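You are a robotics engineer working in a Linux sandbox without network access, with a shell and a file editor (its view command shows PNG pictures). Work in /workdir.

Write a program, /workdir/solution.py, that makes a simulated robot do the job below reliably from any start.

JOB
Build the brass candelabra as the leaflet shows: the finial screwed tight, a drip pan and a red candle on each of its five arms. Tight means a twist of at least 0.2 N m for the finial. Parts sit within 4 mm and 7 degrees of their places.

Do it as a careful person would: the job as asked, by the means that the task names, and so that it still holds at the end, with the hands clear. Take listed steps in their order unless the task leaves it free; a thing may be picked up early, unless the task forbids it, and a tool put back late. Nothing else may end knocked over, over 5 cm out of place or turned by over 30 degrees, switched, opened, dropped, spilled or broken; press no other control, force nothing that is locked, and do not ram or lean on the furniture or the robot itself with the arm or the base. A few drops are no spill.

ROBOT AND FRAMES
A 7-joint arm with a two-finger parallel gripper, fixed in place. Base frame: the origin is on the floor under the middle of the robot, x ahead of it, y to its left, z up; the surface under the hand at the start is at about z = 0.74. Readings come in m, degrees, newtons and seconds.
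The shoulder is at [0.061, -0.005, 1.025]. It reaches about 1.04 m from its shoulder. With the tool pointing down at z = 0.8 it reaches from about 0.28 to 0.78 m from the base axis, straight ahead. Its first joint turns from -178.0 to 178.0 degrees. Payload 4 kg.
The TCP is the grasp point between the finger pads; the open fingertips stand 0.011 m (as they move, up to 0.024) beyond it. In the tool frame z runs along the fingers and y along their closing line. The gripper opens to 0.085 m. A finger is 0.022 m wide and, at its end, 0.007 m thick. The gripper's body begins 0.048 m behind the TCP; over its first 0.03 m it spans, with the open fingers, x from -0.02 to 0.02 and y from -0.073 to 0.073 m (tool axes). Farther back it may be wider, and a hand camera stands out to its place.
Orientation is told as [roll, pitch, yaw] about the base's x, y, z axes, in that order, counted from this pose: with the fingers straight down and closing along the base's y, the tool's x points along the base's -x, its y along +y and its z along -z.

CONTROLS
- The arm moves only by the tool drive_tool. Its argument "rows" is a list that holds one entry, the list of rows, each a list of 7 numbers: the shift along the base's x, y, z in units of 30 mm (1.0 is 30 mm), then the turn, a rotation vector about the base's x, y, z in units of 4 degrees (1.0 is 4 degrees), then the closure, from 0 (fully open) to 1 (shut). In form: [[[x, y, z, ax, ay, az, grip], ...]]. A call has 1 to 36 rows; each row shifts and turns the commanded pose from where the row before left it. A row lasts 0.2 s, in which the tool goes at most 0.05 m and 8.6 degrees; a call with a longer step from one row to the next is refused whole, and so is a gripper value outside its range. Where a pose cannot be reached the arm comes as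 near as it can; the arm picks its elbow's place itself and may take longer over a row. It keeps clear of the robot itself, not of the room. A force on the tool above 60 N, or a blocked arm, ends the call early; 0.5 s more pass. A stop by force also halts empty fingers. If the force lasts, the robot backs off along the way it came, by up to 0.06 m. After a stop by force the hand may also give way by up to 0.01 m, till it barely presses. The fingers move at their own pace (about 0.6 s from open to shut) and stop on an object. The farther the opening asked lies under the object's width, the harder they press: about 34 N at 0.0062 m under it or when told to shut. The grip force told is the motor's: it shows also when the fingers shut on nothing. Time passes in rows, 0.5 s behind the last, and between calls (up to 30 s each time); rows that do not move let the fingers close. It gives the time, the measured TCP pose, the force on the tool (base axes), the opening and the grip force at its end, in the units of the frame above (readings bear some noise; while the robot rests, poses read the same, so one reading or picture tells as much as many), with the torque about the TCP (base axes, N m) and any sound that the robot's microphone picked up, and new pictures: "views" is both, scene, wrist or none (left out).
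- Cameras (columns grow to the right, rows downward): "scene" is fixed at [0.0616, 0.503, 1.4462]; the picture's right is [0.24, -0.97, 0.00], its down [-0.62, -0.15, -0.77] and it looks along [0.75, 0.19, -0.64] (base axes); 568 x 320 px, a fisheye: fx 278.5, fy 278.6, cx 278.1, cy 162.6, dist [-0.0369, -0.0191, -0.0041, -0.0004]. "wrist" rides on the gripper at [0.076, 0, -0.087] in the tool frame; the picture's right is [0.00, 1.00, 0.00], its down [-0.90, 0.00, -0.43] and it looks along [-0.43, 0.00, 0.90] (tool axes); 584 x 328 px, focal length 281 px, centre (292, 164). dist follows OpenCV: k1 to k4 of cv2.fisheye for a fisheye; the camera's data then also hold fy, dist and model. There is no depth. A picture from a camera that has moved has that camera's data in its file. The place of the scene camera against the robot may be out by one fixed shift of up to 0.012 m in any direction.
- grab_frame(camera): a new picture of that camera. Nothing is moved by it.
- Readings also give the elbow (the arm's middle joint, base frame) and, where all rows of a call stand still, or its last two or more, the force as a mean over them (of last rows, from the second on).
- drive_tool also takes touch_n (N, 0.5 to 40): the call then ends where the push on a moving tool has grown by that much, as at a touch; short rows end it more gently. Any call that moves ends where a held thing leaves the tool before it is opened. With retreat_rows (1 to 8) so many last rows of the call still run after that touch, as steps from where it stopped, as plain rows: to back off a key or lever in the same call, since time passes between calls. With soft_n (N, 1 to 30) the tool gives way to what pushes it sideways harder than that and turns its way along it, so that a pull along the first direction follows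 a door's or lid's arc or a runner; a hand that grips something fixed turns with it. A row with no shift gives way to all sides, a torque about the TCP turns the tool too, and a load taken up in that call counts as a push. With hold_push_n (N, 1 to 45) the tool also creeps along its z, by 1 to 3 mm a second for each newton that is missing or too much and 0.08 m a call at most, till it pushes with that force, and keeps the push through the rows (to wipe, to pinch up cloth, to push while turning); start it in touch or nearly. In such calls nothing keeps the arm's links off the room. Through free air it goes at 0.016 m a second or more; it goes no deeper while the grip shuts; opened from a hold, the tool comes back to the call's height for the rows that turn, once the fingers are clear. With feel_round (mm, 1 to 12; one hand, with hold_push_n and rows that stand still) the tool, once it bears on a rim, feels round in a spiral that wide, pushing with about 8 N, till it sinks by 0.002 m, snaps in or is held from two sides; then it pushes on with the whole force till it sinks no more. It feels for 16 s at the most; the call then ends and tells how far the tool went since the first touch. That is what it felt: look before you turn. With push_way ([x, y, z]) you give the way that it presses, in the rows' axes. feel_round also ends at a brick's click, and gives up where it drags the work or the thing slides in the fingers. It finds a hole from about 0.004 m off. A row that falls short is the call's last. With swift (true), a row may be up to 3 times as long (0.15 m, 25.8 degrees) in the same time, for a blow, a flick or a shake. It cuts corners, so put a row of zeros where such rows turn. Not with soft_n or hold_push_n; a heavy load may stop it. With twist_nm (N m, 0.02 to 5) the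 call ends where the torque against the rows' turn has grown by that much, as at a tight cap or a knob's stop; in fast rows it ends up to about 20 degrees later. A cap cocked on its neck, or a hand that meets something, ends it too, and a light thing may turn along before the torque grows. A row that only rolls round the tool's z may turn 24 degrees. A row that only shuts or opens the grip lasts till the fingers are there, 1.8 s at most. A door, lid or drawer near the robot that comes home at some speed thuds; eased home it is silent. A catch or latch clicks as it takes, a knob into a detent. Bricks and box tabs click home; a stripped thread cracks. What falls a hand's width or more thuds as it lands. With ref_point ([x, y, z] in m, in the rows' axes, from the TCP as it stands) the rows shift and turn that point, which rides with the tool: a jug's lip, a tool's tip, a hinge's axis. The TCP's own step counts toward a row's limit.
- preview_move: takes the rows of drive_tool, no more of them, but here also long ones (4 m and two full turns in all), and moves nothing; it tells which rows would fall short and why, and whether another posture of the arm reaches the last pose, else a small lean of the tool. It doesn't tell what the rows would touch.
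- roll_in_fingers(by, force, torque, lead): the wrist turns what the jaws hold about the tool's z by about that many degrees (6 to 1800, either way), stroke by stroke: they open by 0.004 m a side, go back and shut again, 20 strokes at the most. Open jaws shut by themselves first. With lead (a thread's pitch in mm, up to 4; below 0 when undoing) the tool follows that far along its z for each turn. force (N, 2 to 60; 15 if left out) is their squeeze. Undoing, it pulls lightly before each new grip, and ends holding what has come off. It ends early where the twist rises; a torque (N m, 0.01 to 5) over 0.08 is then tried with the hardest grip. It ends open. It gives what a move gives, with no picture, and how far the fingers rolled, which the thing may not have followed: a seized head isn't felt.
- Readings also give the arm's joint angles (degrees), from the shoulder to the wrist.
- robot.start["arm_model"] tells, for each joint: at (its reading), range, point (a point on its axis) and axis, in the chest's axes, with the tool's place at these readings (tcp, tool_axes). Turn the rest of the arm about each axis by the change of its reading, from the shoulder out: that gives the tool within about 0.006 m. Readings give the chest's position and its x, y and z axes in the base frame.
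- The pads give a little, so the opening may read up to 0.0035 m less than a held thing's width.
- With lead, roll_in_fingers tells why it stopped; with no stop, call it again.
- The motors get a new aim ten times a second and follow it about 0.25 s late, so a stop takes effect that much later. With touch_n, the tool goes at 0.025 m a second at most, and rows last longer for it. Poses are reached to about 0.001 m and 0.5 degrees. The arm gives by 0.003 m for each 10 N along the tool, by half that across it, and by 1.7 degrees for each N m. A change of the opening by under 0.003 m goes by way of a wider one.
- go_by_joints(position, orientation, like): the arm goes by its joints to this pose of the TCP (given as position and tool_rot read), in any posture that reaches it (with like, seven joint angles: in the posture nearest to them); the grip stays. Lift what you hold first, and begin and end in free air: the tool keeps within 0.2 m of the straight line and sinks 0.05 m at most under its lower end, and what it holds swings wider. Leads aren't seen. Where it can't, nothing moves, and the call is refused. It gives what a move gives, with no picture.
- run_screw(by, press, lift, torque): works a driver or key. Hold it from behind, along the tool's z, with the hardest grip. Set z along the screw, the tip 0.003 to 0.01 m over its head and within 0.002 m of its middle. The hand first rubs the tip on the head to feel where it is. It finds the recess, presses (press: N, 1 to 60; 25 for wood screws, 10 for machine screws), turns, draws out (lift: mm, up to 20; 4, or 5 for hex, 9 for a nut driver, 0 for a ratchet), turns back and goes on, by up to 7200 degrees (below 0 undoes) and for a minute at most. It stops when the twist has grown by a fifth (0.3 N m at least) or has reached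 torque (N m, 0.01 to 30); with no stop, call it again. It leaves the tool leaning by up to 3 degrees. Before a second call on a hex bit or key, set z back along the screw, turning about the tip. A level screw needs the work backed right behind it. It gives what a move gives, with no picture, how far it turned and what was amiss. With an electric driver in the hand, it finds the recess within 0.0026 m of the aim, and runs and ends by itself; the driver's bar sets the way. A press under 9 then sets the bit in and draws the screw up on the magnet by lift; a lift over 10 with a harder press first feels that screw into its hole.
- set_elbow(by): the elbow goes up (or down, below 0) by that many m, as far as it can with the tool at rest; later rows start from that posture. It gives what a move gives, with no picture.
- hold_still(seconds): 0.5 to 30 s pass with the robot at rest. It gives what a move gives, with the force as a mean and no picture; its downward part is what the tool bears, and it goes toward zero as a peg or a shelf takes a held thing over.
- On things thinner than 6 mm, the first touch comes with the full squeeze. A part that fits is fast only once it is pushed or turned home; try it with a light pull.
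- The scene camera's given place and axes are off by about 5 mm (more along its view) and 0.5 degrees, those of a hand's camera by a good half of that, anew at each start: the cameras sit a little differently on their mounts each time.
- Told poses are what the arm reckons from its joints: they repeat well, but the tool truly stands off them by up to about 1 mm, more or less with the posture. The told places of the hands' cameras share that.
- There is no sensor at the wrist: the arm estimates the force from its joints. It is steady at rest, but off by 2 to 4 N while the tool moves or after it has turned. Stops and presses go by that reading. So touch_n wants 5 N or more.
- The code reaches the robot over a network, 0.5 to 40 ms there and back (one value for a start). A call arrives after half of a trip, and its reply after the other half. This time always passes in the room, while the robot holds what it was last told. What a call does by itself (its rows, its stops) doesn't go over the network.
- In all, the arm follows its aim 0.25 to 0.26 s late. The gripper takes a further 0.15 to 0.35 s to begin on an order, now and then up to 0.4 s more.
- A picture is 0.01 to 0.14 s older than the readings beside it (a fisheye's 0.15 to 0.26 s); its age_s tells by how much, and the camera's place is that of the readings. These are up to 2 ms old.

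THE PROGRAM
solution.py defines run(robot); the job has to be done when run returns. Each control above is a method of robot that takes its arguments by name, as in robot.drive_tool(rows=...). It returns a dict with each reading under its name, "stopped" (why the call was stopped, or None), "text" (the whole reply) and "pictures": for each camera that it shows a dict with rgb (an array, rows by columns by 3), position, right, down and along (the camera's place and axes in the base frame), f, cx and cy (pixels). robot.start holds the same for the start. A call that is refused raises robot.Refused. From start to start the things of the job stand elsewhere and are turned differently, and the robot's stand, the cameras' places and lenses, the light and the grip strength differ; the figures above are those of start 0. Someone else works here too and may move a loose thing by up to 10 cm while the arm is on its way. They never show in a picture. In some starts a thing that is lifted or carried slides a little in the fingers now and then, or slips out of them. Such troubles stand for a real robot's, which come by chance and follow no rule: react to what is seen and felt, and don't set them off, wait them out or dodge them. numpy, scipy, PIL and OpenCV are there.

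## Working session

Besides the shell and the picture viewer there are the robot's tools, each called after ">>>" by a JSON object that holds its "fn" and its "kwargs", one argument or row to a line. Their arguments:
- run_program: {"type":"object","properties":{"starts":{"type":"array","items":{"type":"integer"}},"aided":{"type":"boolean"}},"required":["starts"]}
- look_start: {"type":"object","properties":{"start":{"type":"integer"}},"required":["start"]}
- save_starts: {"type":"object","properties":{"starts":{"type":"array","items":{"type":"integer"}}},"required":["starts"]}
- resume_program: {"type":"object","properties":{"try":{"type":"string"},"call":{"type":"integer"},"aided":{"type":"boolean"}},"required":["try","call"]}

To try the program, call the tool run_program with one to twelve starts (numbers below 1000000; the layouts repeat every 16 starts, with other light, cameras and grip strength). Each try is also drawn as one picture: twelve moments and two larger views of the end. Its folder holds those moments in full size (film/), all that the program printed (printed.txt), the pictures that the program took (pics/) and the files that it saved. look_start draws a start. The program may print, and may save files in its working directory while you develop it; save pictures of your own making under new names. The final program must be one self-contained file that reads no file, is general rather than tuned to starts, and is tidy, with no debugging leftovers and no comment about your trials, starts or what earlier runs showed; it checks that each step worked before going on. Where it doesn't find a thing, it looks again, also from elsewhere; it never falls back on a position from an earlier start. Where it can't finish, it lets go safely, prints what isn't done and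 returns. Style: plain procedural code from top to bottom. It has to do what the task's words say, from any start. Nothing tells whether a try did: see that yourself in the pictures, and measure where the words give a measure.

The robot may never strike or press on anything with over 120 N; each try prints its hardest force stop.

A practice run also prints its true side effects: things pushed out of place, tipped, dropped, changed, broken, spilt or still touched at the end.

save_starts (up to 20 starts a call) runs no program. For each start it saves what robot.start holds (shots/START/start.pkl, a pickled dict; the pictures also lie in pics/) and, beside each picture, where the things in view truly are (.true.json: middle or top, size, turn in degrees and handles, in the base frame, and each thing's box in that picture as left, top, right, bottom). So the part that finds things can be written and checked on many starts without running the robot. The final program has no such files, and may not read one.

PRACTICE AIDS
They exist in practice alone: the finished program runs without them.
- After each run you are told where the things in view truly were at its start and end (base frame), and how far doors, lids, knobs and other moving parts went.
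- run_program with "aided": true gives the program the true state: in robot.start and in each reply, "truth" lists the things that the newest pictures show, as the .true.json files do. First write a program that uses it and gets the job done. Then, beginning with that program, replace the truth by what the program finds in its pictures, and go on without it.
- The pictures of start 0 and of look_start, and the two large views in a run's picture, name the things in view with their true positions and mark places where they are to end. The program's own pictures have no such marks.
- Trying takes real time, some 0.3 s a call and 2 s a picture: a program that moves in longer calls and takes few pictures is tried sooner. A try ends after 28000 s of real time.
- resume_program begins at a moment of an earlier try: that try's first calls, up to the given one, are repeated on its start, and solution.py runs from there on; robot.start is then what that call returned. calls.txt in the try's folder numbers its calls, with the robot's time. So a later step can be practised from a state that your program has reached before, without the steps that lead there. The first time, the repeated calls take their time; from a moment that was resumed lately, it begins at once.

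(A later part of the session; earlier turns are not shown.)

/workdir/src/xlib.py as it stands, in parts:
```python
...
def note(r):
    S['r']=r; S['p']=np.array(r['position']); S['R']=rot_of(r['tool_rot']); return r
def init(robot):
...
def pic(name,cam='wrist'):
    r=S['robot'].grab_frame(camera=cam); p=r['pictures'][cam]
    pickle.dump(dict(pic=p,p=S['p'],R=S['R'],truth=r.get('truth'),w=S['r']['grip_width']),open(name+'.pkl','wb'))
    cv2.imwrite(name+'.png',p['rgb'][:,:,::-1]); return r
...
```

```bash
cd /workdir; cut -c1-220 runs/006_start0/printed.txt
```

```text
long     [ 0.1 -0.5  0.6] [ 0.15 -0.26 -0.1 ] 2.1 [40.7, 17.3, -20.2, 86.2, 6.2, 77.3, 58.6] [-0.2, 1.4, -1.2] None
up       [ 0.  -0.2  0.6] [0.  0.  0.1] 0.8  [0.1, 2.2, 0.9] None
long     [ 0.2 -0.7 -0.3] [ 0.18  0.11 -0.32] 2.3 [64.1, 25.1, -6.7, 81.0, 8.9, 49.5, -14.1] [-0.9, 1.8, 0.2] None
6mm/2    [-0.3 -0.3 -0.2] [ 0.31 -0.07 -0.06] 0.9  [-0.9, -0.4, 1.9] None
3mm/1    [-0.2 -0.5  0.3] [ 0.22 -0.02 -0.06] 0.7  [-0.4, 0.1, 1.4] None
lat      [ 0.2 -0.5  0.4] [ 0.22 -0.02 -0.06] 0.7  [-1.3, 0.4, 2.2] None
touch    [ 0.3 -1.   0.4] [ 0.3  -0.07 -0.16] 0.9  [0.7, 0.7, -1.2] None
5mm/5    [ 0.3 -0.4  0.3] [ 0.31 -0.07 -0.06] 1.5  [0.3, 0.1, -1.8] None
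8mm/2    [ 0.5 -0.5 -0.5] [ 0.22 -0.02 -0.06] 0.9  [1.1, -0.3, -0.8] None
up       [ 0.2 -0.5 -0.1] [ 0.22 -0.02 -0.16] 0.8  [1.7, -0.7, -1.2] None
long     [-0.1 -0.9 -0.4] [ 0.11 -0.41 -0.1 ] 1.7 [65.3, 25.3, -7.5, 103.8, 4.6, 51.0, -15.2] [-0.2, 1.2, -1.1] None
6mm/2    [ 0.1 -1.3 -0.1] [-0.04  0.14 -0.1 ] 0.9  [0.7, 1.0, 0.6] None
3mm/1    [ 0.1 -0.8 -0.3] [-0.09  0.05 -0.1 ] 0.7  [-0.8, 0.1, 1.0] None
lat      [ 0.6 -0.7 -0.1] [-0.09  0.05 -0.1 ] 0.7  [-0.5, 0.7, -0.5] None
touch    [ 0.4 -0.8 -0.3] [-0.09  0.05 -0.1 ] 0.9  [1.8, 0.0, -0.2] None
5mm/5    [ 0.4 -0.6 -0.2] [-0.04  0.14 -0.1 ] 1.6  [2.0, 0.5, -0.2] None
8mm/2    [ 0.4 -0.7 -0.1] [-0.09  0.05 -0.1 ] 0.9  [2.3, 0.9, -0.7] None
up       [ 0.3 -1.2  0. ] [ 0.14  0.04 -0.1 ] 1.3  [2.8, 0.7, -1.5] None
long     [ 0.4 -1.1 -0.5] [-0.21  0.24 -0.2 ] 1.5 [61.0, 45.7, -6.9, 46.5, 4.8, 88.3, -6.2] [0.4, -1.7, -0.8] None
6mm/2    [ 0.6 -0.9 -0.2] [-0.09  0.05 -0.1 ] 0.9  [1.9, -0.4, -0.4] None
3mm/1    [ 0.4 -0.9  0.6] [-0.04  0.14 -0.1 ] 0.7  [1.1, 0.4, -0.2] None
lat      [ 1.1 -0.9  0.1] [-0.04  0.14 -0.1 ] 0.7  [1.1, 1.4, -0.5] None
touch    [ 0.3 -1.2  0.1] [-0.04  0.14 -0.1 ] 1.0  [0.3, -0.5, -0.2] None
5mm/5    [ 0.4 -0.8  0.3] [-0.04  0.14 -0.1 ] 1.5  [-0.4, -1.1, -0.3] None
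8mm/2    [ 0.3 -0.9 -0.1] [-0.04  0.14 -0.1 ] 0.9  [-0.7, 0.4, -0.3] None
up       [-0.3 -1.1  0.4] [ 0.05  0.09 -0.1 ] 0.9  [0.2, 0.1, -2.6] None
long     [1.1 0.6 0.3] [ 0.07  0.06 -0.17] 2.5 [41.7, 22.0, -0.7, 101.6, 1.7, 36.4, -3.7] [-0.3, -0.7, 0.7] None
6mm/2    [ 0.3 -0.6  0.4] [ 0.07  0.06 -0.17] 1.7  [-0.8, -1.8, 1.4] None
3mm/1    [ 0.6 -0.7  0.1] [ 0.07  0.06 -0.17] 0.7  [-0.3, -1.7, 1.2] None
lat      [ 1.1 -0.2  0.7] [ 0.14 -0.02 -0.17] 0.7  [-0.1, -3.0, 1.1] None
touch    [ 0.3 -0.6  0.4] [-0.   0.  -0.2] 1.0  [0.6, 0.7, -0.1] None
5mm/5    [ 0.7 -0.3  1. ] [ 0.07  0.06 -0.17] 1.5  [-0.7, 2.1, -1.9] None
8mm/2    [ 0.7 -0.2  0.2] [ 0.07  0.06 -0.17] 0.9  [-0.6, 2.5, -0.8] None
up       [ 0.6 -0.6  0.8] [ 0.14 -0.02 -0.17] 1.1  [-0.5, 1.6, -3.3] None
long     [ 0.2 -0.4  0.3] [-0.09  0.05 -0.1 ] 1.9 [60.9, 21.9, -6.1, 95.0, 11.8, 28.9, -14.6] [-0.7, -0.4, -3.3] None
6mm/2    [ 0.6 -0.5  0. ] [-0.05  0.12 -0.14] 0.9  [0.2, 2.2, -1.3] None
3mm/1    [ 0.3 -0.4 -0.2] [ 0.04  0.07 -0.14] 0.7  [-0.3, 1.8, -0.6] None
lat      [ 0.7 -0.7  0.5] [-0.05  0.12 -0.14] 0.7  [0.1, 1.9, -1.6] None
touch    [ 0.8 -0.3 -0. ] [ 0.04  0.07 -0.14] 0.9  [1.7, -0.2, 0.7] None
5mm/5    [ 0.5 -0.7  0.4] [-0.05  0.12 -0.14] 1.5  [1.0, -0.4, -0.1] None
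8mm/2    [ 0.7 -0.7 -0. ] [ 0.04  0.07 -0.14] 0.9  [0.6, -1.7, 0.3] None
```

View /workdir/v/t.png

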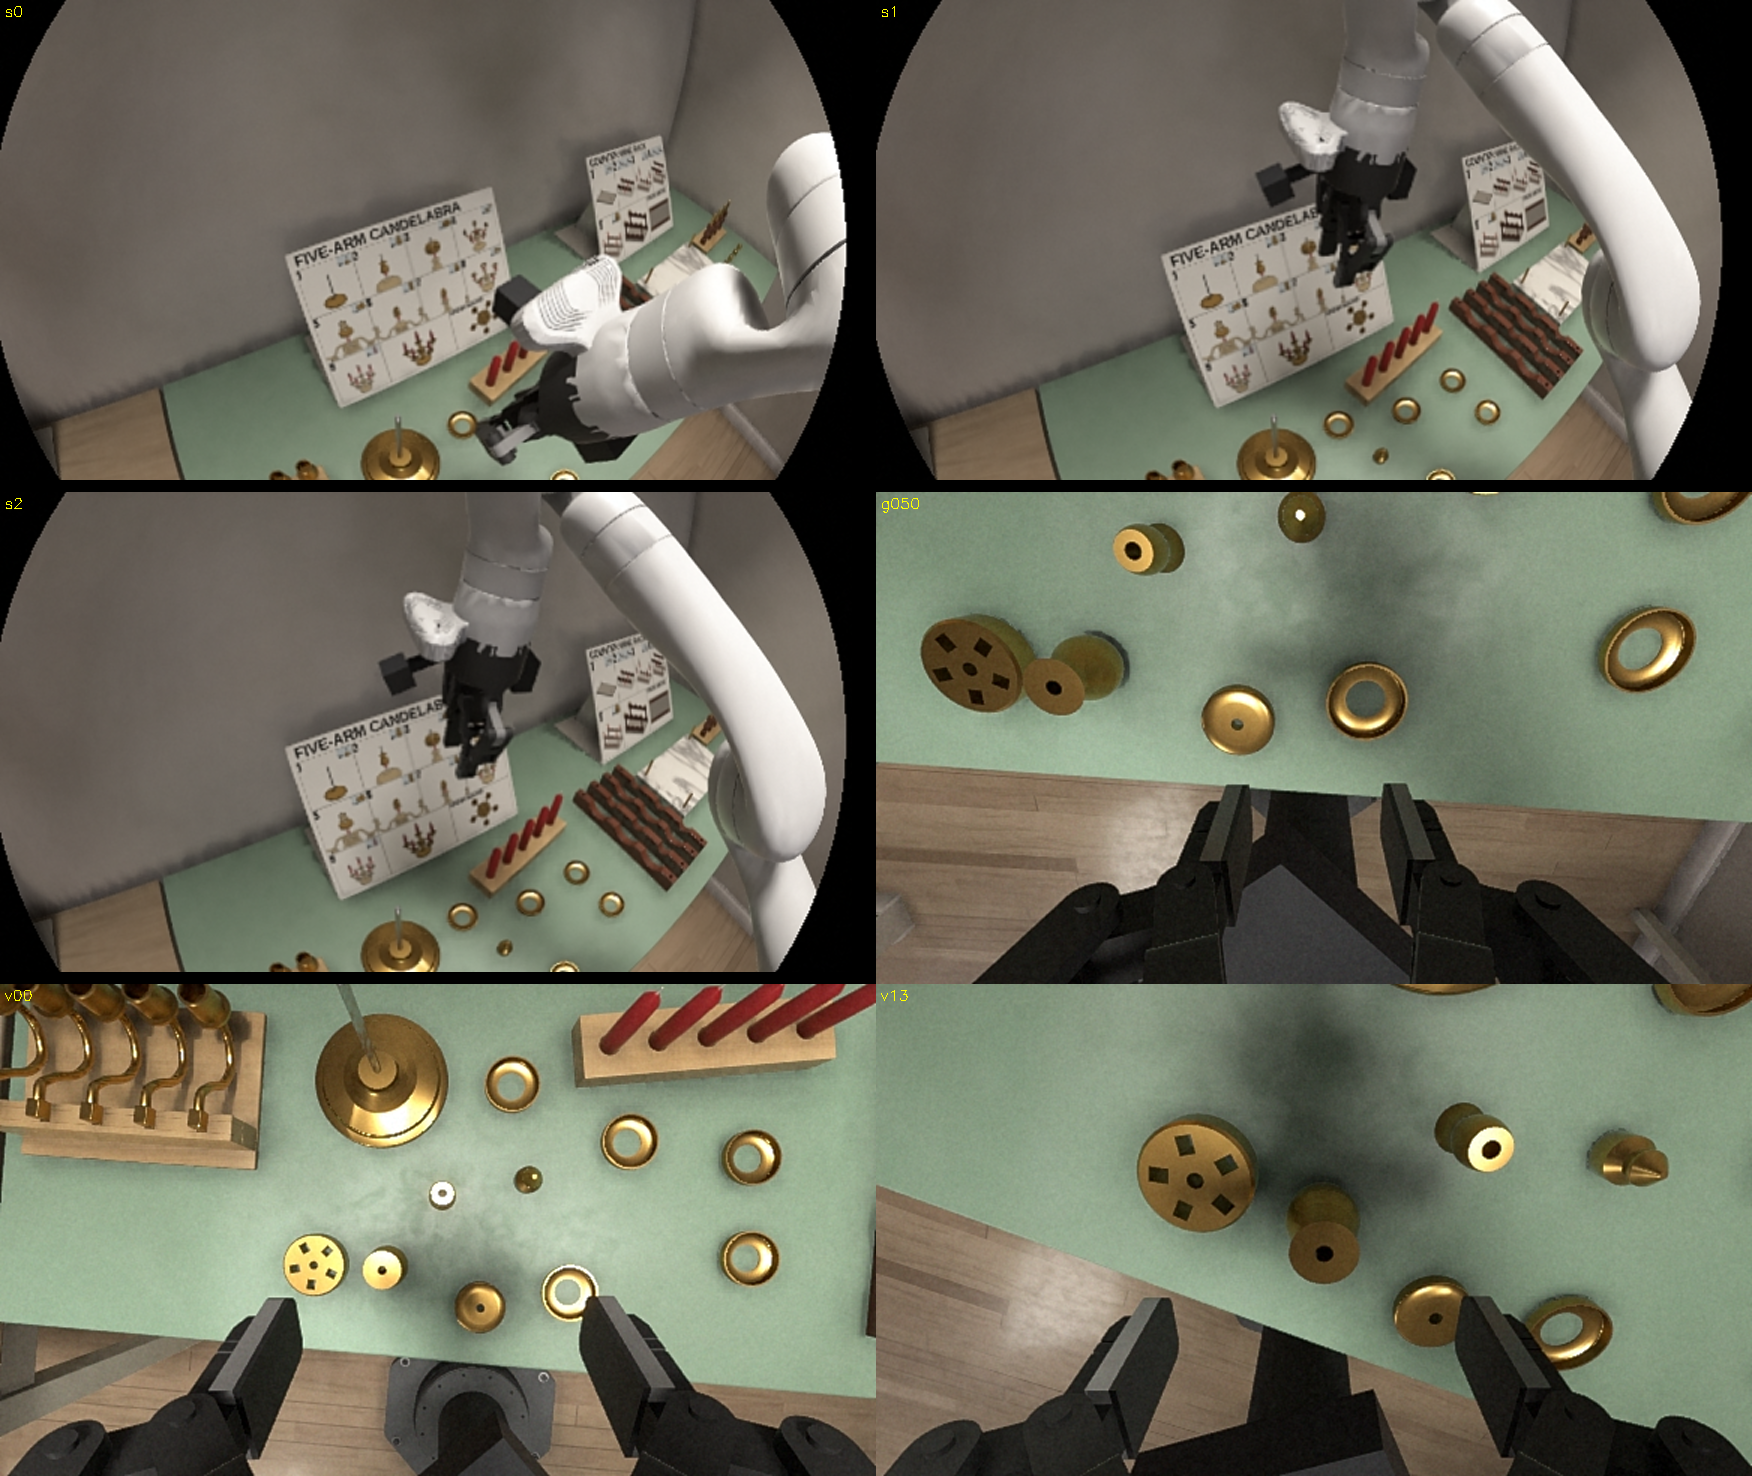

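```bash
cd /workdir; cat > src/geo.py <<'E'
import math, pickle, glob
import numpy as np, cv2
from scipy.spatial.transform import Rotation as Rot
from scipy.optimize import least_squares

def view_of(pic, fix=np.zeros(7)):
    A=np.stack([pic['right'],pic['down'],pic['along']],1); u,_,vt=np.linalg.svd(A); A=u@vt
    return dict(A0=A,c0=np.array(pic['position']),A=A@Rot.from_rotvec(fix[3:6]).as_matrix(),c=np.array(pic['position'])+A@fix[:3],
                f=pic['f']*(1+fix[6]),f0=pic['f'],mid=np.array([pic['cx']-0.5,pic['cy']-0.5]),img=pic['rgb'].astype(np.float32))
def refix(v,fix):
    return dict(v,A=v['A0']@Rot.from_rotvec(fix[3:6]).as_matrix(),c=v['c0']+v['A0']@fix[:3],f=v['f0']*(1+fix[6]))
def project(v,P):
    q=(P-v['c'])@v['A']; return q[...,:2]/np.maximum(q[...,2:],1e-3)*v['f']+v['mid']
def ray(v,px):
    px=np.asarray(px,float); d=np.concatenate([(px-v['mid'])/v['f'],np.ones(px.shape[:-1]+(1,))],-1)@v['A'].T; return d
def on_level(v,px,z):
    d=ray(v,px); return v['c']+d*((z-v['c'][2])/d[...,2:])

def lathe(profile):
    p=np.array(profile,float)/1000
    grid=np.zeros((int(p[:,1].max()*4000)+3,int(p[:,0].max()*4000)+3),np.uint8)
    cv2.fillPoly(grid,[np.round(p*4000*16).astype(np.int32)],1,shift=4)
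    grid=cv2.erode(grid,np.ones((3,3),np.uint8))
    return dict(p=p,grid=grid)
def inside(sh,P):
    g=sh['grid']; i=np.round(P[...,2]*4000).astype(int); j=np.round(np.hypot(P[...,0],P[...,1])*4000).astype(int)
    return (i>0)&(i<g.shape[0])&(j<g.shape[1])&(g[np.clip(i,0,g.shape[0]-1),np.minimum(j,g.shape[1]-1)]>0)
def hidden(sh,P,eye):
    d=eye-P; d/=np.linalg.norm(d,axis=1,keepdims=True)
    L=math.hypot(2*sh['p'][:,0].max(),min(sh['p'][:,1].max(),0.06))
    return inside(sh,P[:,None]+d[:,None]*np.linspace(0.0008,L,70)[None,:,None]).any(1)
def lathe_outline(sh,eye,step=0.0015,creases=()):
    """-> rows (segment, fraction, angle), points, tangents, outward"""
    p=sh['p']; e=np.roll(p,-1,0)-p; L=np.linalg.norm(e,axis=1); n=np.stack([e[:,1],-e[:,0]],1)/L[:,None]
    rho=math.hypot(eye[0],eye[1]); a0=math.atan2(eye[1],eye[0]); out=[]
    for i in range(len(p)):
        r,z=p[i]
        if r>0 and e[i-1,0]*e[i,1]-e[i-1,1]*e[i,0]>0:
            a=np.linspace(-math.pi,math.pi,max(16,int(2*math.pi*r/step)),endpoint=False)
            f1,f2=[m[0]*(rho*np.cos(a)-r)+m[1]*(eye[2]-z) for m in (n[i-1],n[i])]
            keep=(f1*f2<0)|((i in creases)&(f1>0)&(f2>0)); m=n[i-1]+n[i]
            for x in a[keep]+a0: out.append([i,0,x,-math.sin(x),math.cos(x),0,m[0]*math.cos(x),m[0]*math.sin(x),m[1]])
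        if abs(n[i,0])>0.05 and rho>0 and n[i,0]>0 and r+p[(i+1)%len(p),0]>0:
            k=(r-n[i,1]*(eye[2]-z)/n[i,0])/rho
            if abs(k)<1:
                c=max(1,round(L[i]/step))
                for x in (a0+math.acos(k),a0-math.acos(k)):
                    for t in (np.arange(c)+0.5)/c: out.append([i,t,x,e[i,0]*math.cos(x)/L[i],e[i,0]*math.sin(x)/L[i],e[i,1]/L[i],n[i,0]*math.cos(x),n[i,0]*math.sin(x),n[i,1]])
    o=np.array(out); P=lathe_pts(p,o[:,:3]); k=~hidden(sh,P,eye)
    return o[k,:3],P[k],o[k,3:6],o[k,6:9]
def lathe_pts(p,o):
    i=o[:,0].astype(int); q=p[i]+(p[(i+1)%len(p)]-p[i])*o[:,1:2]
    return np.stack([q[:,0]*np.cos(o[:,2]),q[:,0]*np.sin(o[:,2]),q[:,1]],1)
def normals(v,P,T,N):
    px=project(v,P); t=project(v,P+1e-4*T)-px; m=project(v,P+1e-4*N)-px
    n=np.stack([t[:,1],-t[:,0]],1); n/=np.linalg.norm(n,axis=1,keepdims=True)+1e-12
    return px,n*np.where((n*m).sum(1)<0,-1,1)[:,None]
def sample(img,px):
    px=px.astype(np.float32); return cv2.remap(img,px[...,0],px[...,1],cv2.INTER_CUBIC,borderMode=cv2.BORDER_REPLICATE)
def edges(v,px,n,reach):
    s=np.arange(-reach-1,reach+1.01,0.25); t=np.stack([n[:,1],-n[:,0]],1)
    prof=sum(sample(v['img'],px[:,None]+n[:,None]*s[None,:,None]+k*t[:,None]) for k in (-1,0,1))/3
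    d=prof[:,6:]-prof[:,:-6]; s=s[3:-3]
    lum=d.mean(2,keepdims=True); g=np.sqrt(lum[...,0]**2+3*((d-lum)**2).sum(2))
    j=np.clip((g*np.exp(-0.5*(s/(reach*1.0))**2)).argmax(1),1,len(s)-2); k=np.arange(len(px))
    for _ in range(3):
        j=np.clip(j+(g[k,j+1]>g[k,j])-((g[k,j-1]>g[k,j])&(g[k,j+1]<=g[k,j])),1,len(s)-2)
    a,b,c=g[k,j-1],g[k,j],g[k,j+1]; off=s[j]+0.25*np.clip(0.5*(a-c)/np.minimum(a-2*b+c,-1e-6),-1,1)
    H,W=v['img'].shape[:2]
    ok=(b>10)&(b>=a)&(b>=c)&(px[:,0]>3)&(px[:,0]<W-4)&(px[:,1]>3)&(px[:,1]<H-4)
    return off,ok
def load(f,fix=np.zeros(7)):
    d=pickle.load(open(f,'rb')); v=view_of(d['pic'],fix); v['d']=d; v['name']=f.split('/')[-1][:-4]; return v
def crop(v,centre_px,half,pts=(),sc=4):
    x0,y0=np.round(np.array(centre_px)-half).astype(int)
    M=np.array([[sc,0,-x0*sc+(sc-1)/2],[0,sc,-y0*sc+(sc-1)/2]],np.float32)
    im=cv2.warpAffine(np.clip(v['img'][:,:,::-1]*1.25,0,255).astype(np.uint8),M,(2*half*sc,2*half*sc),flags=cv2.INTER_CUBIC)
    for col,P in pts:
        for q in P:
            q=M@np.array([q[0],q[1],1]); 
            if abs(q).max()<5000: cv2.circle(im,(int(round(q[0]*8)),int(round(q[1]*8))),7,col,-1,cv2.LINE_AA,3)
    return im
def tile(ims,cols):
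    h=max(i.shape[0] for i in ims); w=max(i.shape[1] for i in ims)
    ims=[cv2.copyMakeBorder(i,0,h-i.shape[0],0,w-i.shape[1],0) for i in ims]
    while len(ims)%cols: ims.append(np.zeros((h,w,3),np.uint8))
    return np.vstack([np.hstack(ims[i:i+cols]) for i in range(0,len(ims),cols)])
E
cat > cal0.py <<'E'
import sys; sys.path.insert(0,'src')
from geo import *
# point features: dark holes / pan holes by centroid, coarse bundle adjustment
V=[load(f) for f in sorted(glob.glob('runs/005_start0/v*.pkl'))]+[load(f'runs/004_start0/{n}.pkl') for n in ['thick','hub','hub2','cover','slim','pan']]
pts=[[0.188,0.428,0.795,4.7],[0.134,0.475,0.762,4.7],[0.275,0.446,0.785,4.7],[0.232,0.335,0.751,4.7],[0.401,0.487,0.742,14.3],[0.455,0.367,0.742,14.3],[0.539,0.275,0.742,14.3],[0.31,0.288,0.742,14.3]]
pts=np.array(pts); ims=[]
for v in V[:20:2]:
    for k in (0,1,7):
        px=project(v,pts[k,:3]); ims.append(crop(v,px,20,[((0,0,255),[px])],3))
cv2.imwrite('v/t.png',tile(ims,9))
E
python3 cal0.py
```

```text
(no output)
```

View /workdir/v/t.png

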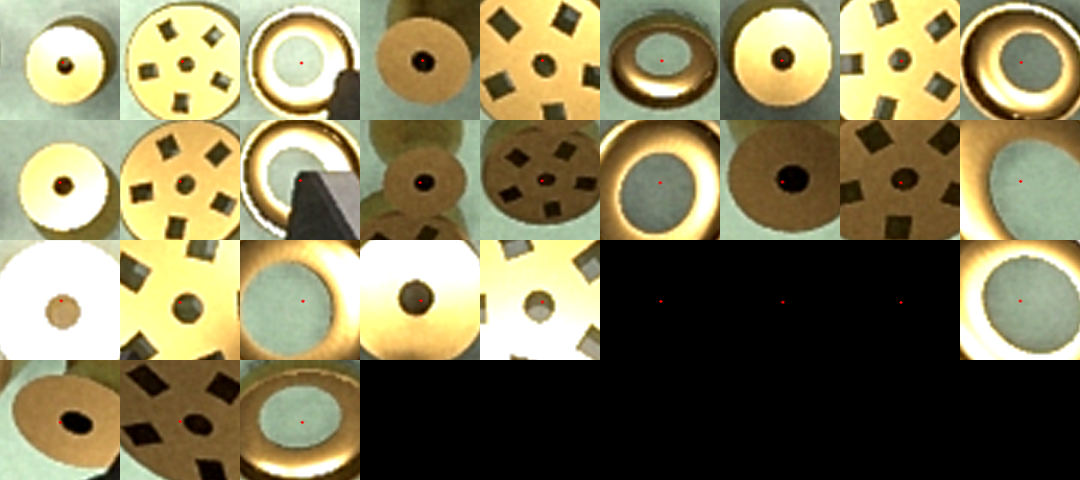

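```bash
cd /workdir; cat > cal0.py <<'E'
import sys; sys.path.insert(0,'src')
from geo import *
np.set_printoptions(precision=2,suppress=True,linewidth=200)
V=[load(f) for f in sorted(glob.glob('runs/005_start0/v*.pkl'))]+[load(f'runs/004_start0/{n}.pkl') for n in ['thick','hub','hub2','cover','slim','pan']]
C=np.array([[188,428,795,4.7],[134,475,762,4.7],[275,446,785,4.7],[232,335,751,4.7],[401,487,742,14.3],[455,367,742,14.3],[539,275,742,14.3],[310,288,742,14.3]])
a=np.linspace(0,2*np.pi,28,endpoint=False); U=np.stack([np.cos(a),np.sin(a),0*a],1); T=np.stack([-np.sin(a),np.cos(a),0*a],1)
def ring(c): return (c[:3]+c[3]*U)/1000
def fingers(px): return (px[:,1]>200)&(abs(px[:,0]-292)>70)
def solve(free_f,per_view):
    fix=np.zeros(7); Cc=C.copy(); dv=np.zeros((len(V),6))
    def cam(i,fix,dv):
        v=refix(V[i],fix); v['c']=v['c']+dv[i,:3]/1000; v['A']=Rot.from_rotvec(dv[i,3:]/1000).as_matrix()@v['A']; return v
    for it,reach in enumerate([0,0,2,1.5]):
        obs=[]
        for i in range(len(V)):
            v=cam(i,fix,dv)
            for k,c in enumerate(Cc):
                px,n=normals(v,ring(c),T,U)
                if px.min()<10 or px[:,0].max()>574 or px[:,1].max()>318 or fingers(px).any(): continue
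                if reach==0:
                    best=None
                    sh=np.stack(np.meshgrid(np.arange(-8,8.1,.5),np.arange(-8,8.1,.5)),-1).reshape(-1,1,2)
                    din=sample(v['img'],px-n*1.2+sh); dout=sample(v['img'],px+n*1.2+sh); d=dout-din
                    sc=np.sort((d[...,0]-d[...,2]*(k>3)),1)[:,:20].mean(1); s=sh[sc.argmax()]
                    if sc.max()<8: continue
                    off,ok=edges(v,px+s,n,1.5); e=px+s+n*off[:,None]
                else:
                    off,ok=edges(v,px,n,reach); e=px+n*off[:,None]
                if ok.sum()>20: obs.append((i,k,ok,e[ok],n[ok]))
        def un(x): 
            f=x[:7]/1000*[1,1,1,1,1,1,free_f]; return f,x[7:7+C.size].reshape(C.shape),x[7+C.size:].reshape(-1,6)*per_view
        def res(x):
            f,c,d=un(x); vs=[cam(i,f,d) for i in range(len(V))]
            r=[((project(vs[i],ring(c[k])[ok])-e)*n).sum(1)/0.3/3 for i,k,ok,e,n in obs]
            return np.concatenate(r+[(x[7+C.size:].reshape(-1,6)/[.4,.4,.4,.8,.8,.8]).ravel(),x[:7]/30])
        s=least_squares(res,np.r_[fix*1000,Cc.ravel(),dv.ravel()],loss='soft_l1',f_scale=0.5 if not per_view else 1,max_nfev=12)
        fix,Cc,dv=un(s.x)
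    n=sum(o[2].sum() for o in obs)
    print('free_f',free_f,'per_view',per_view,'fix',fix*1000,'med px',np.median(abs(s.fun[:n]))*0.9,len(obs)); print(Cc)
    if per_view: print(dv.std(0)); print(dv[:,:3].T)
    return fix,Cc,dv
solve(0,0); solve(1,0); f,c,d=solve(0,1); solve(1,1)
pickle.dump((f,c,d),open('cal0.pkl','wb'))
E
time python3 cal0.py
```

```text
free_f 0 per_view 0 fix [-0.16 -0.77 -6.12 -1.14 -2.52  5.95  0.  ] med px 0.17650649604212226 115
[[186.34 427.79 794.79   4.18]
 [132.42 475.15 761.84   4.21]
 [273.46 446.42 784.64   4.11]
 [229.99 335.23 750.8    4.22]
 [400.06 487.22 741.02  14.03]
 [453.54 366.58 741.44  13.91]
 [537.15 275.18 741.18  13.83]
 [308.87 288.54 741.4   13.87]]
free_f 1 per_view 0 fix [-0.15 -0.75 -5.92 -1.08 -2.58  5.93 -1.15] med px 0.17568613135662786 115
[[186.33 427.79 794.8    4.18]
 [132.4  475.16 761.86   4.21]
 [273.46 446.43 784.66   4.11]
 [229.98 335.21 750.85   4.22]
 [400.1  487.26 741.06  14.04]
 [453.58 366.58 741.48  13.91]
 [537.33 275.14 741.12  13.82]
 [308.88 288.5  741.44  13.87]]
free_f 0 per_view 1 fix [-0.21 -0.9  -6.17 -1.59 -2.34  5.83  0.  ] med px 0.14558797033468765 117
[[186.35 427.8  794.84   4.19]
 [132.43 475.13 761.94   4.21]
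 [273.44 446.43 784.72   4.12]
 [230.08 335.22 750.86   4.23]
 [400.07 487.25 741.03  14.03]
 [453.62 366.58 741.1   13.91]
 [537.41 275.09 740.66  13.84]
 [308.95 288.49 741.42  13.88]]
[0.11 0.1  0.13 0.15 0.15 0.14]
[[ 0.07 -0.17  0.07  0.05  0.01  0.12 -0.18  0.06  0.2  -0.04 -0.09 -0.05  0.09 -0.09  0.09  0.1  -0.23  0.03  0.09 -0.04  0.07  0.02 -0.18  0.07  0.05 -0.16]
 [ 0.11  0.01  0.13 -0.02  0.11 -0.05  0.16 -0.05 -0.19 -0.07 -0.23  0.06  0.01 -0.11 -0.02 -0.09 -0.06 -0.11  0.06  0.13 -0.01  0.12  0.01 -0.    0.14 -0.06]
 [ 0.01 -0.07  0.1   0.1  -0.12 -0.08  0.02 -0.07  0.07  0.    0.37  0.06 -0.08 -0.08  0.04 -0.1  -0.07 -0.08 -0.03 -0.04  0.15 -0.12  0.14  0.24  0.03 -0.32]]
free_f 1 per_view 1 fix [-0.21 -0.9  -6.06 -1.63 -2.36  5.8  -0.96] med px 0.1475825199283775 118
[[186.32 427.81 794.87   4.19]
 [132.38 475.16 761.96   4.21]
 [273.45 446.44 784.75   4.12]
 [230.07 335.18 750.88   4.23]
 [400.2  487.32 740.89  14.02]
 [453.71 366.56 741.13  13.92]
 [537.56 275.03 740.66  13.85]
 [308.98 288.44 741.44  13.88]]
[0.11 0.1  0.13 0.16 0.15 0.15]
[[ 0.08 -0.16  0.07  0.06  0.02  0.12 -0.17  0.07  0.2  -0.04 -0.11 -0.06  0.07 -0.12  0.07  0.08 -0.21  0.05  0.12  0.    0.06 -0.01 -0.21  0.08  0.02 -0.11]
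 [ 0.11  0.02  0.13 -0.02  0.12 -0.04  0.18 -0.05 -0.18 -0.06 -0.24  0.07  0.01 -0.1  -0.01 -0.08 -0.07 -0.11  0.06  0.12 -0.03  0.13  0.01 -0.02  0.11 -0.08]
 [-0.02 -0.07  0.08  0.08 -0.16 -0.11 -0.02 -0.1   0.05 -0.02  0.39  0.08 -0.07 -0.06  0.04 -0.1  -0.04 -0.06 -0.01 -0.04  0.17 -0.09  0.16  0.24  0.06 -0.28]]
real	1m16.358s
user	1m33.135s
sys	0m0.623s
```

```bash
cd /workdir; cat > shp0.py <<'E'
import sys; sys.path.insert(0,'src')
from geo import *
np.set_printoptions(precision=1,suppress=True,linewidth=200)
fix,C,dv=pickle.load(open('cal0.pkl','rb'))
V=[load(f,fix) for f in sorted(glob.glob('runs/005_start0/v*.pkl'))]+[load(f'runs/004_start0/{n}.pkl',fix) for n in ['thick','hub','hub2','cover','slim','pan','foot','rod','candle','arms','arms2']]
for v,d in zip(V,dv): v['c']=v['c']+d[:3]/1000; v['A']=Rot.from_rotvec(d[3:]/1000).as_matrix()@v['A']
byname={v['name']:v for v in V}
def fingers(px): return (px[:,1]>202)&(abs(px[:,0]-292)>85)
SH=dict(
 thick=([186.3,427.8,739.9],[(4.2,0),(14,0),(17,4),(20,10),(21,17),(20,24),(16.5,31),(12.5,37),(11,42),(11.5,47),(14,51),(18,55),(4.2,55)],['thick','hub2','slim','v10','v11','v12','v13','v14','v15','v05','v06','v07']),
 slim=([273.4,446.4,739.9],[(4.2,0),(14,0),(11,4),(8.5,9),(8,15),(9.5,21),(11.5,27),(12,33),(11,39),(8.5,45),(4.2,45)],['slim','thick','v10','v11','v12','v13','v14','v15','v16','v17','v18','v19','v06']),
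 hub=([132.4,475.1,739.9],[(4.2,0),(29,0),(31,2),(31,20),(29,22),(4.2,22)],['thick','hub','hub2','v10','v11','v12','v13','v14','v15']),
 cover=([230.1,335.2,739.9],[(4.2,0),(26,0),(26,6.5),(24,8.5),(17,10.2),(8,11),(4.2,11)],['cover','v10','v11','v12','v13','v14','v15','v16','v17','v18','v19']),
 finial=([345,416,739.9],[(0,0),(12,0),(12,13),(6,18),(8.5,25),(0,38)],['slim','v13','v16','v17','v18','v19','v06','v05']),
 pan=([453.6,366.6,739.9],[(14,0),(22,0),(27,4),(27,11),(25.5,11),(25.5,5),(21,1.5),(14,1.5)],['pan','candle','v16','v17','v18','v19','v06','v05']),
 foot=([302,576.5,739.9],[(0,0),(68,0),(68,5),(61,9),(58,13),(25,22),(15,30),(15,36),(4,36),(4,193),(3,194),(0,194)],['foot','slim','rod','arms','v00','v06','v07','v05','v01']),
 candle=([488,453,748],[(0,0),(9.5,0),(9.5,98),(1,110),(0,110)],['candle','v00','v06']),
)
import json,os
if os.path.exists('shapes.json'):
    for k,(p,pr) in json.load(open('shapes.json')).items(): SH[k]=(p,pr,SH[k][2])
def fit(name,reaches):
    pos,prof,names=SH[name]; pos=np.array(pos,float); prof=np.array(prof,float); prof0=prof.copy()
    for reach in reaches:
        sh=lathe(prof); obs=[]
        for nm in names:
            v=byname[nm]; o,P,T,N=lathe_outline(sh,v['c']-pos/1000,0.001); px,n=normals(v,P+pos/1000,T,N); off,ok=edges(v,px,n,reach); ok&=~fingers(px)
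            obs.append((v,o[ok],(px+n*off[:,None])[ok],n[ok]))
        free=(prof0[:,0]>0)[:,None]*np.ones(2); free[prof0[:,1]==0,1]=0
        def res(x):
            pr=prof0+x[2:].reshape(-1,2)*free; q=np.r_[x[:2],pos[2]]/1000
            return np.concatenate([((project(v,lathe_pts(pr/1000,o)+q)-e)*n).sum(1)/0.3 for v,o,e,n in obs]+[(x[2:].reshape(-1,2)/[1.5,1.0]).ravel()*1.5])
        s=least_squares(res,np.r_[pos[:2],(prof-prof0).ravel()],loss='cauchy',max_nfev=15)
        pos[:2]=s.x[:2]; prof=prof0+s.x[2:].reshape(-1,2)*free
    SH[name]=(pos,prof,names); print(name,pos,[tuple(float(round(a,1)) for a in p) for p in prof],'med',np.median(abs(s.fun))*0.3)
def draw(name,k=3):
    pos,prof,names=SH[name]; pos=np.array(pos); sh=lathe(prof); ims=[]
    for nm in names[:k]:
        v=byname[nm]; o,P,T,N=lathe_outline(sh,v['c']-pos/1000,0.002); px=project(v,P+pos/1000)
        half=int(np.ptp(px,axis=0).max()/2+6); im=crop(v,(px.min(0)+px.max(0))/2,half,[((255,0,255),px)],max(2,int(200/half)+1)); ims.append(cv2.resize(im,(400,400),interpolation=cv2.INTER_AREA))
    return ims
if __name__=='__main__':
    v=byname['v18']; 
    # finial from the picture
    ims=[]
    for n in SH:
        if n=='finial':
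            v=byname['v00']; SH[n]=(on_level(v,[528/1.5,(1180-984)/1.5],0.752)*1000*[1,1,0]+[0,0,739.9],*SH[n][1:])
        fit(n,[4,3,2,1.5,1.5]); ims+=draw(n,2)
    cv2.imwrite('v/t.png',tile(ims,4))
E
time python3 shp0.py
```

```text
thick [186.3 427.8 739.9] [(8.3, 0.0), (14.9, 0.0), (18.5, 3.4), (20.3, 13.4), (20.7, 19.0), (19.6, 23.2), (17.9, 27.0), (12.7, 37.0), (11.2, 41.2), (11.1, 46.8), (12.8, 51.8), (17.0, 54.9), (4.1, 54.8)] med 0.1914020012698035
slim [273.4 446.4 739.9] [(4.2, 0.0), (13.9, 0.0), (10.7, 3.8), (8.9, 9.1), (9.1, 14.9), (10.9, 21.0), (12.5, 24.2), (12.8, 32.2), (11.9, 39.0), (10.0, 44.7), (4.2, 45.0)] med 0.10350214738358707
hub [132.5 475.1 739.9] [(1.1, 0.0), (28.8, 0.0), (30.7, 1.8), (30.8, 19.8), (28.8, 22.0), (4.3, 22.2)] med 0.14304160948272576
cover [230.1 335.2 739.9] [(5.0, 0.0), (25.8, 0.0), (25.8, 7.9), (25.4, 8.7), (17.0, 10.2), (8.0, 11.0), (4.3, 11.0)] med 0.10573455320264229
finial [349.7 403.2 739.9] [(0.0, 0.0), (13.0, 0.0), (13.3, 15.8), (5.5, 18.1), (9.5, 28.7), (0.0, 38.0)] med 0.17979133945387957
pan [453.7 366.7 739.9] [(14.0, 0.0), (22.0, 0.0), (218.5, 5.3), (25.8, 145.1), (-602.6, 28.7), (25.5, 5.0), (21.0, 1.5), (14.0, 1.5)] med 0.67309329711251Traceback (most recent call last):
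  File "/workdir/shp0.py", line 49, in <module>
    fit(n,[4,3,2,1.5,1.5]); ims+=draw(n,2)
                                 ~~~~^^^^^
  File "/workdir/shp0.py", line 40, in draw
    half=int(np.ptp(px,axis=0).max()/2+6); im=crop(v,(px.min(0)+px.max(0))/2,half,[((255,0,255),px)],max(2,int(200/half)+1)); ims.append(cv2.resize(im,(400,400),interpolation=cv2.INTER_AREA))
                                              ~~~~^^^^^^^^^^^^^^^^^^^^^^^^^^^^^^^^^^^^^^^^^^^^^^^^^^^^^^^^^^^^^^^^^^^^^^^^^^
  File "/workdir/src/geo.py", line 77, in crop
    im=cv2.warpAffine(np.clip(v['img'][:,:,::-1]*1.25,0,255).astype(np.uint8),M,(2*half*sc,2*half*sc),flags=cv2.INTER_CUBIC)
cv2.error: OpenCV(4.12.0) /io/opencv/modules/core/src/alloc.cpp:73: error: (-4:Insufficient memory) Failed to allocate 32072198448 bytes in function 'OutOfMemoryError'


real	0m7.630s
user	0m13.603s
sys	0m0.305s
```

View /workdir/v/t.png

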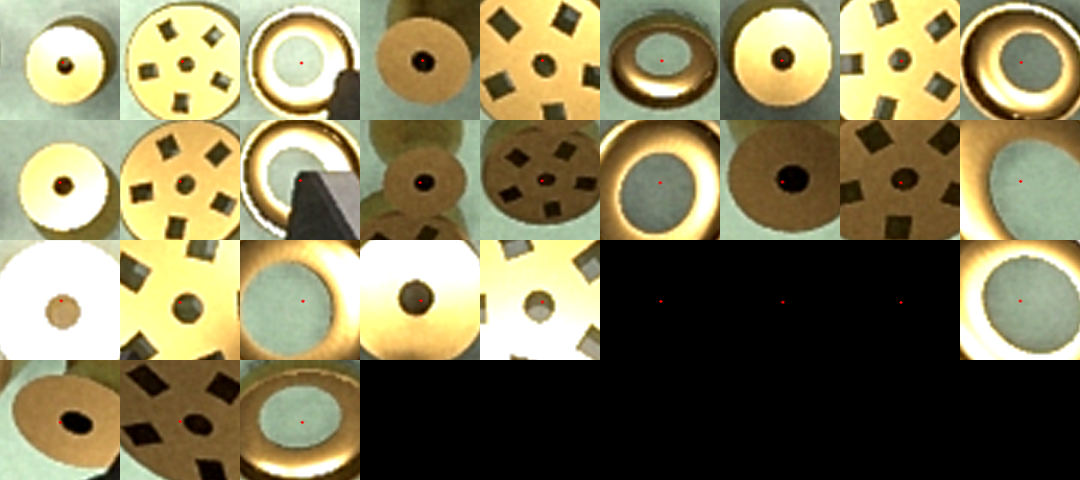

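```bash
cd /workdir; python3 - <<'E'
s=open('shp0.py').read()
s=s.replace("np.concatenate([((project(v,lathe_pts(pr/1000,o)+q)-e)*n).sum(1)/0.3 for","np.concatenate([rob(((project(v,lathe_pts(pr/1000,o)+q)-e)*n).sum(1)/0.3) for").replace(",loss='cauchy'","").replace("def fit(","def rob(r): return np.sign(r)*np.sqrt(np.log1p(r*r))\ndef fit(")
s=s.replace("(22,0),(27,4),(27,11),(25.5,11),(25.5,5),(21,1.5),(14,1.5)","(22,0),(26,2),(26,11),(24.5,11),(24.5,4),(21,1.5),(14,1.5)").replace("(12,0),(12,13),(6,18),(8.5,25),(0,38)","(13,0),(13,14),(6.5,20),(9.5,27),(0,40)").replace("(68,0),(68,5),(61,9),(58,13),(25,22),(15,30),(15,36),(4,36)","(68,0),(68,5),(61,9),(58,13),(25,24),(15,32),(15,42),(4,42)")
open('shp0.py','w').write(s)
E
time python3 shp0.py
```

```text
thick [186.3 427.8 739.9] [(7.3, 0.0), (14.9, 0.0), (18.5, 3.4), (19.9, 10.7), (20.8, 18.0), (19.7, 23.2), (16.2, 30.4), (12.7, 37.1), (11.1, 41.7), (11.1, 46.7), (12.9, 51.8), (17.0, 54.9), (4.1, 54.8)] med 0.1798954389118834
slim [273.4 446.4 739.9] [(4.2, 0.0), (13.9, 0.0), (10.9, 3.7), (8.8, 8.9), (9.1, 15.0), (10.8, 20.9), (12.5, 24.6), (12.8, 32.4), (11.9, 39.0), (10.0, 44.7), (4.2, 45.0)] med 0.10071963132211717
hub [132.5 475.1 739.9] [(4.6, 0.0), (28.8, 0.0), (30.7, 1.8), (30.8, 19.8), (28.8, 22.0), (4.3, 22.2)] med 0.13412140039870843
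cover [230.1 335.2 739.9] [(5.0, 0.0), (25.8, 0.0), (25.8, 7.9), (25.4, 8.8), (17.0, 10.2), (8.0, 11.0), (4.3, 11.0)] med 0.10430610441933821
finial [349.7 403.2 739.9] [(0.0, 0.0), (13.0, 0.0), (13.3, 15.7), (7.4, 21.9), (9.5, 28.7), (0.0, 40.0)] med 0.16548436713742445
pan [453.5 366.8 739.9] [(14.7, 0.0), (22.0, 0.0), (25.8, 0.2), (26.1, 12.0), (24.9, 8.7), (24.5, 4.0), (21.0, 1.5), (14.0, 1.6)] med 0.21217473762556607
foot [302.1 576.3 739.9] [(0.0, 0.0), (67.2, 0.0), (67.9, 5.1), (67.1, 6.6), (57.4, 12.5), (21.7, 23.4), (18.0, 31.3), (18.1, 35.5), (3.9, 41.3), (4.0, 190.6), (2.9, 193.4), (0.0, 194.0)] med 0.13996233039940034
candle [488. 453. 748.] [(0.0, 0.0), (9.9, 0.0), (8.2, 98.4), (2.2, 109.2), (0.0, 110.0)] med 0.14630947438411337
real	0m13.438s
user	0m24.902s
sys	0m0.232s
```

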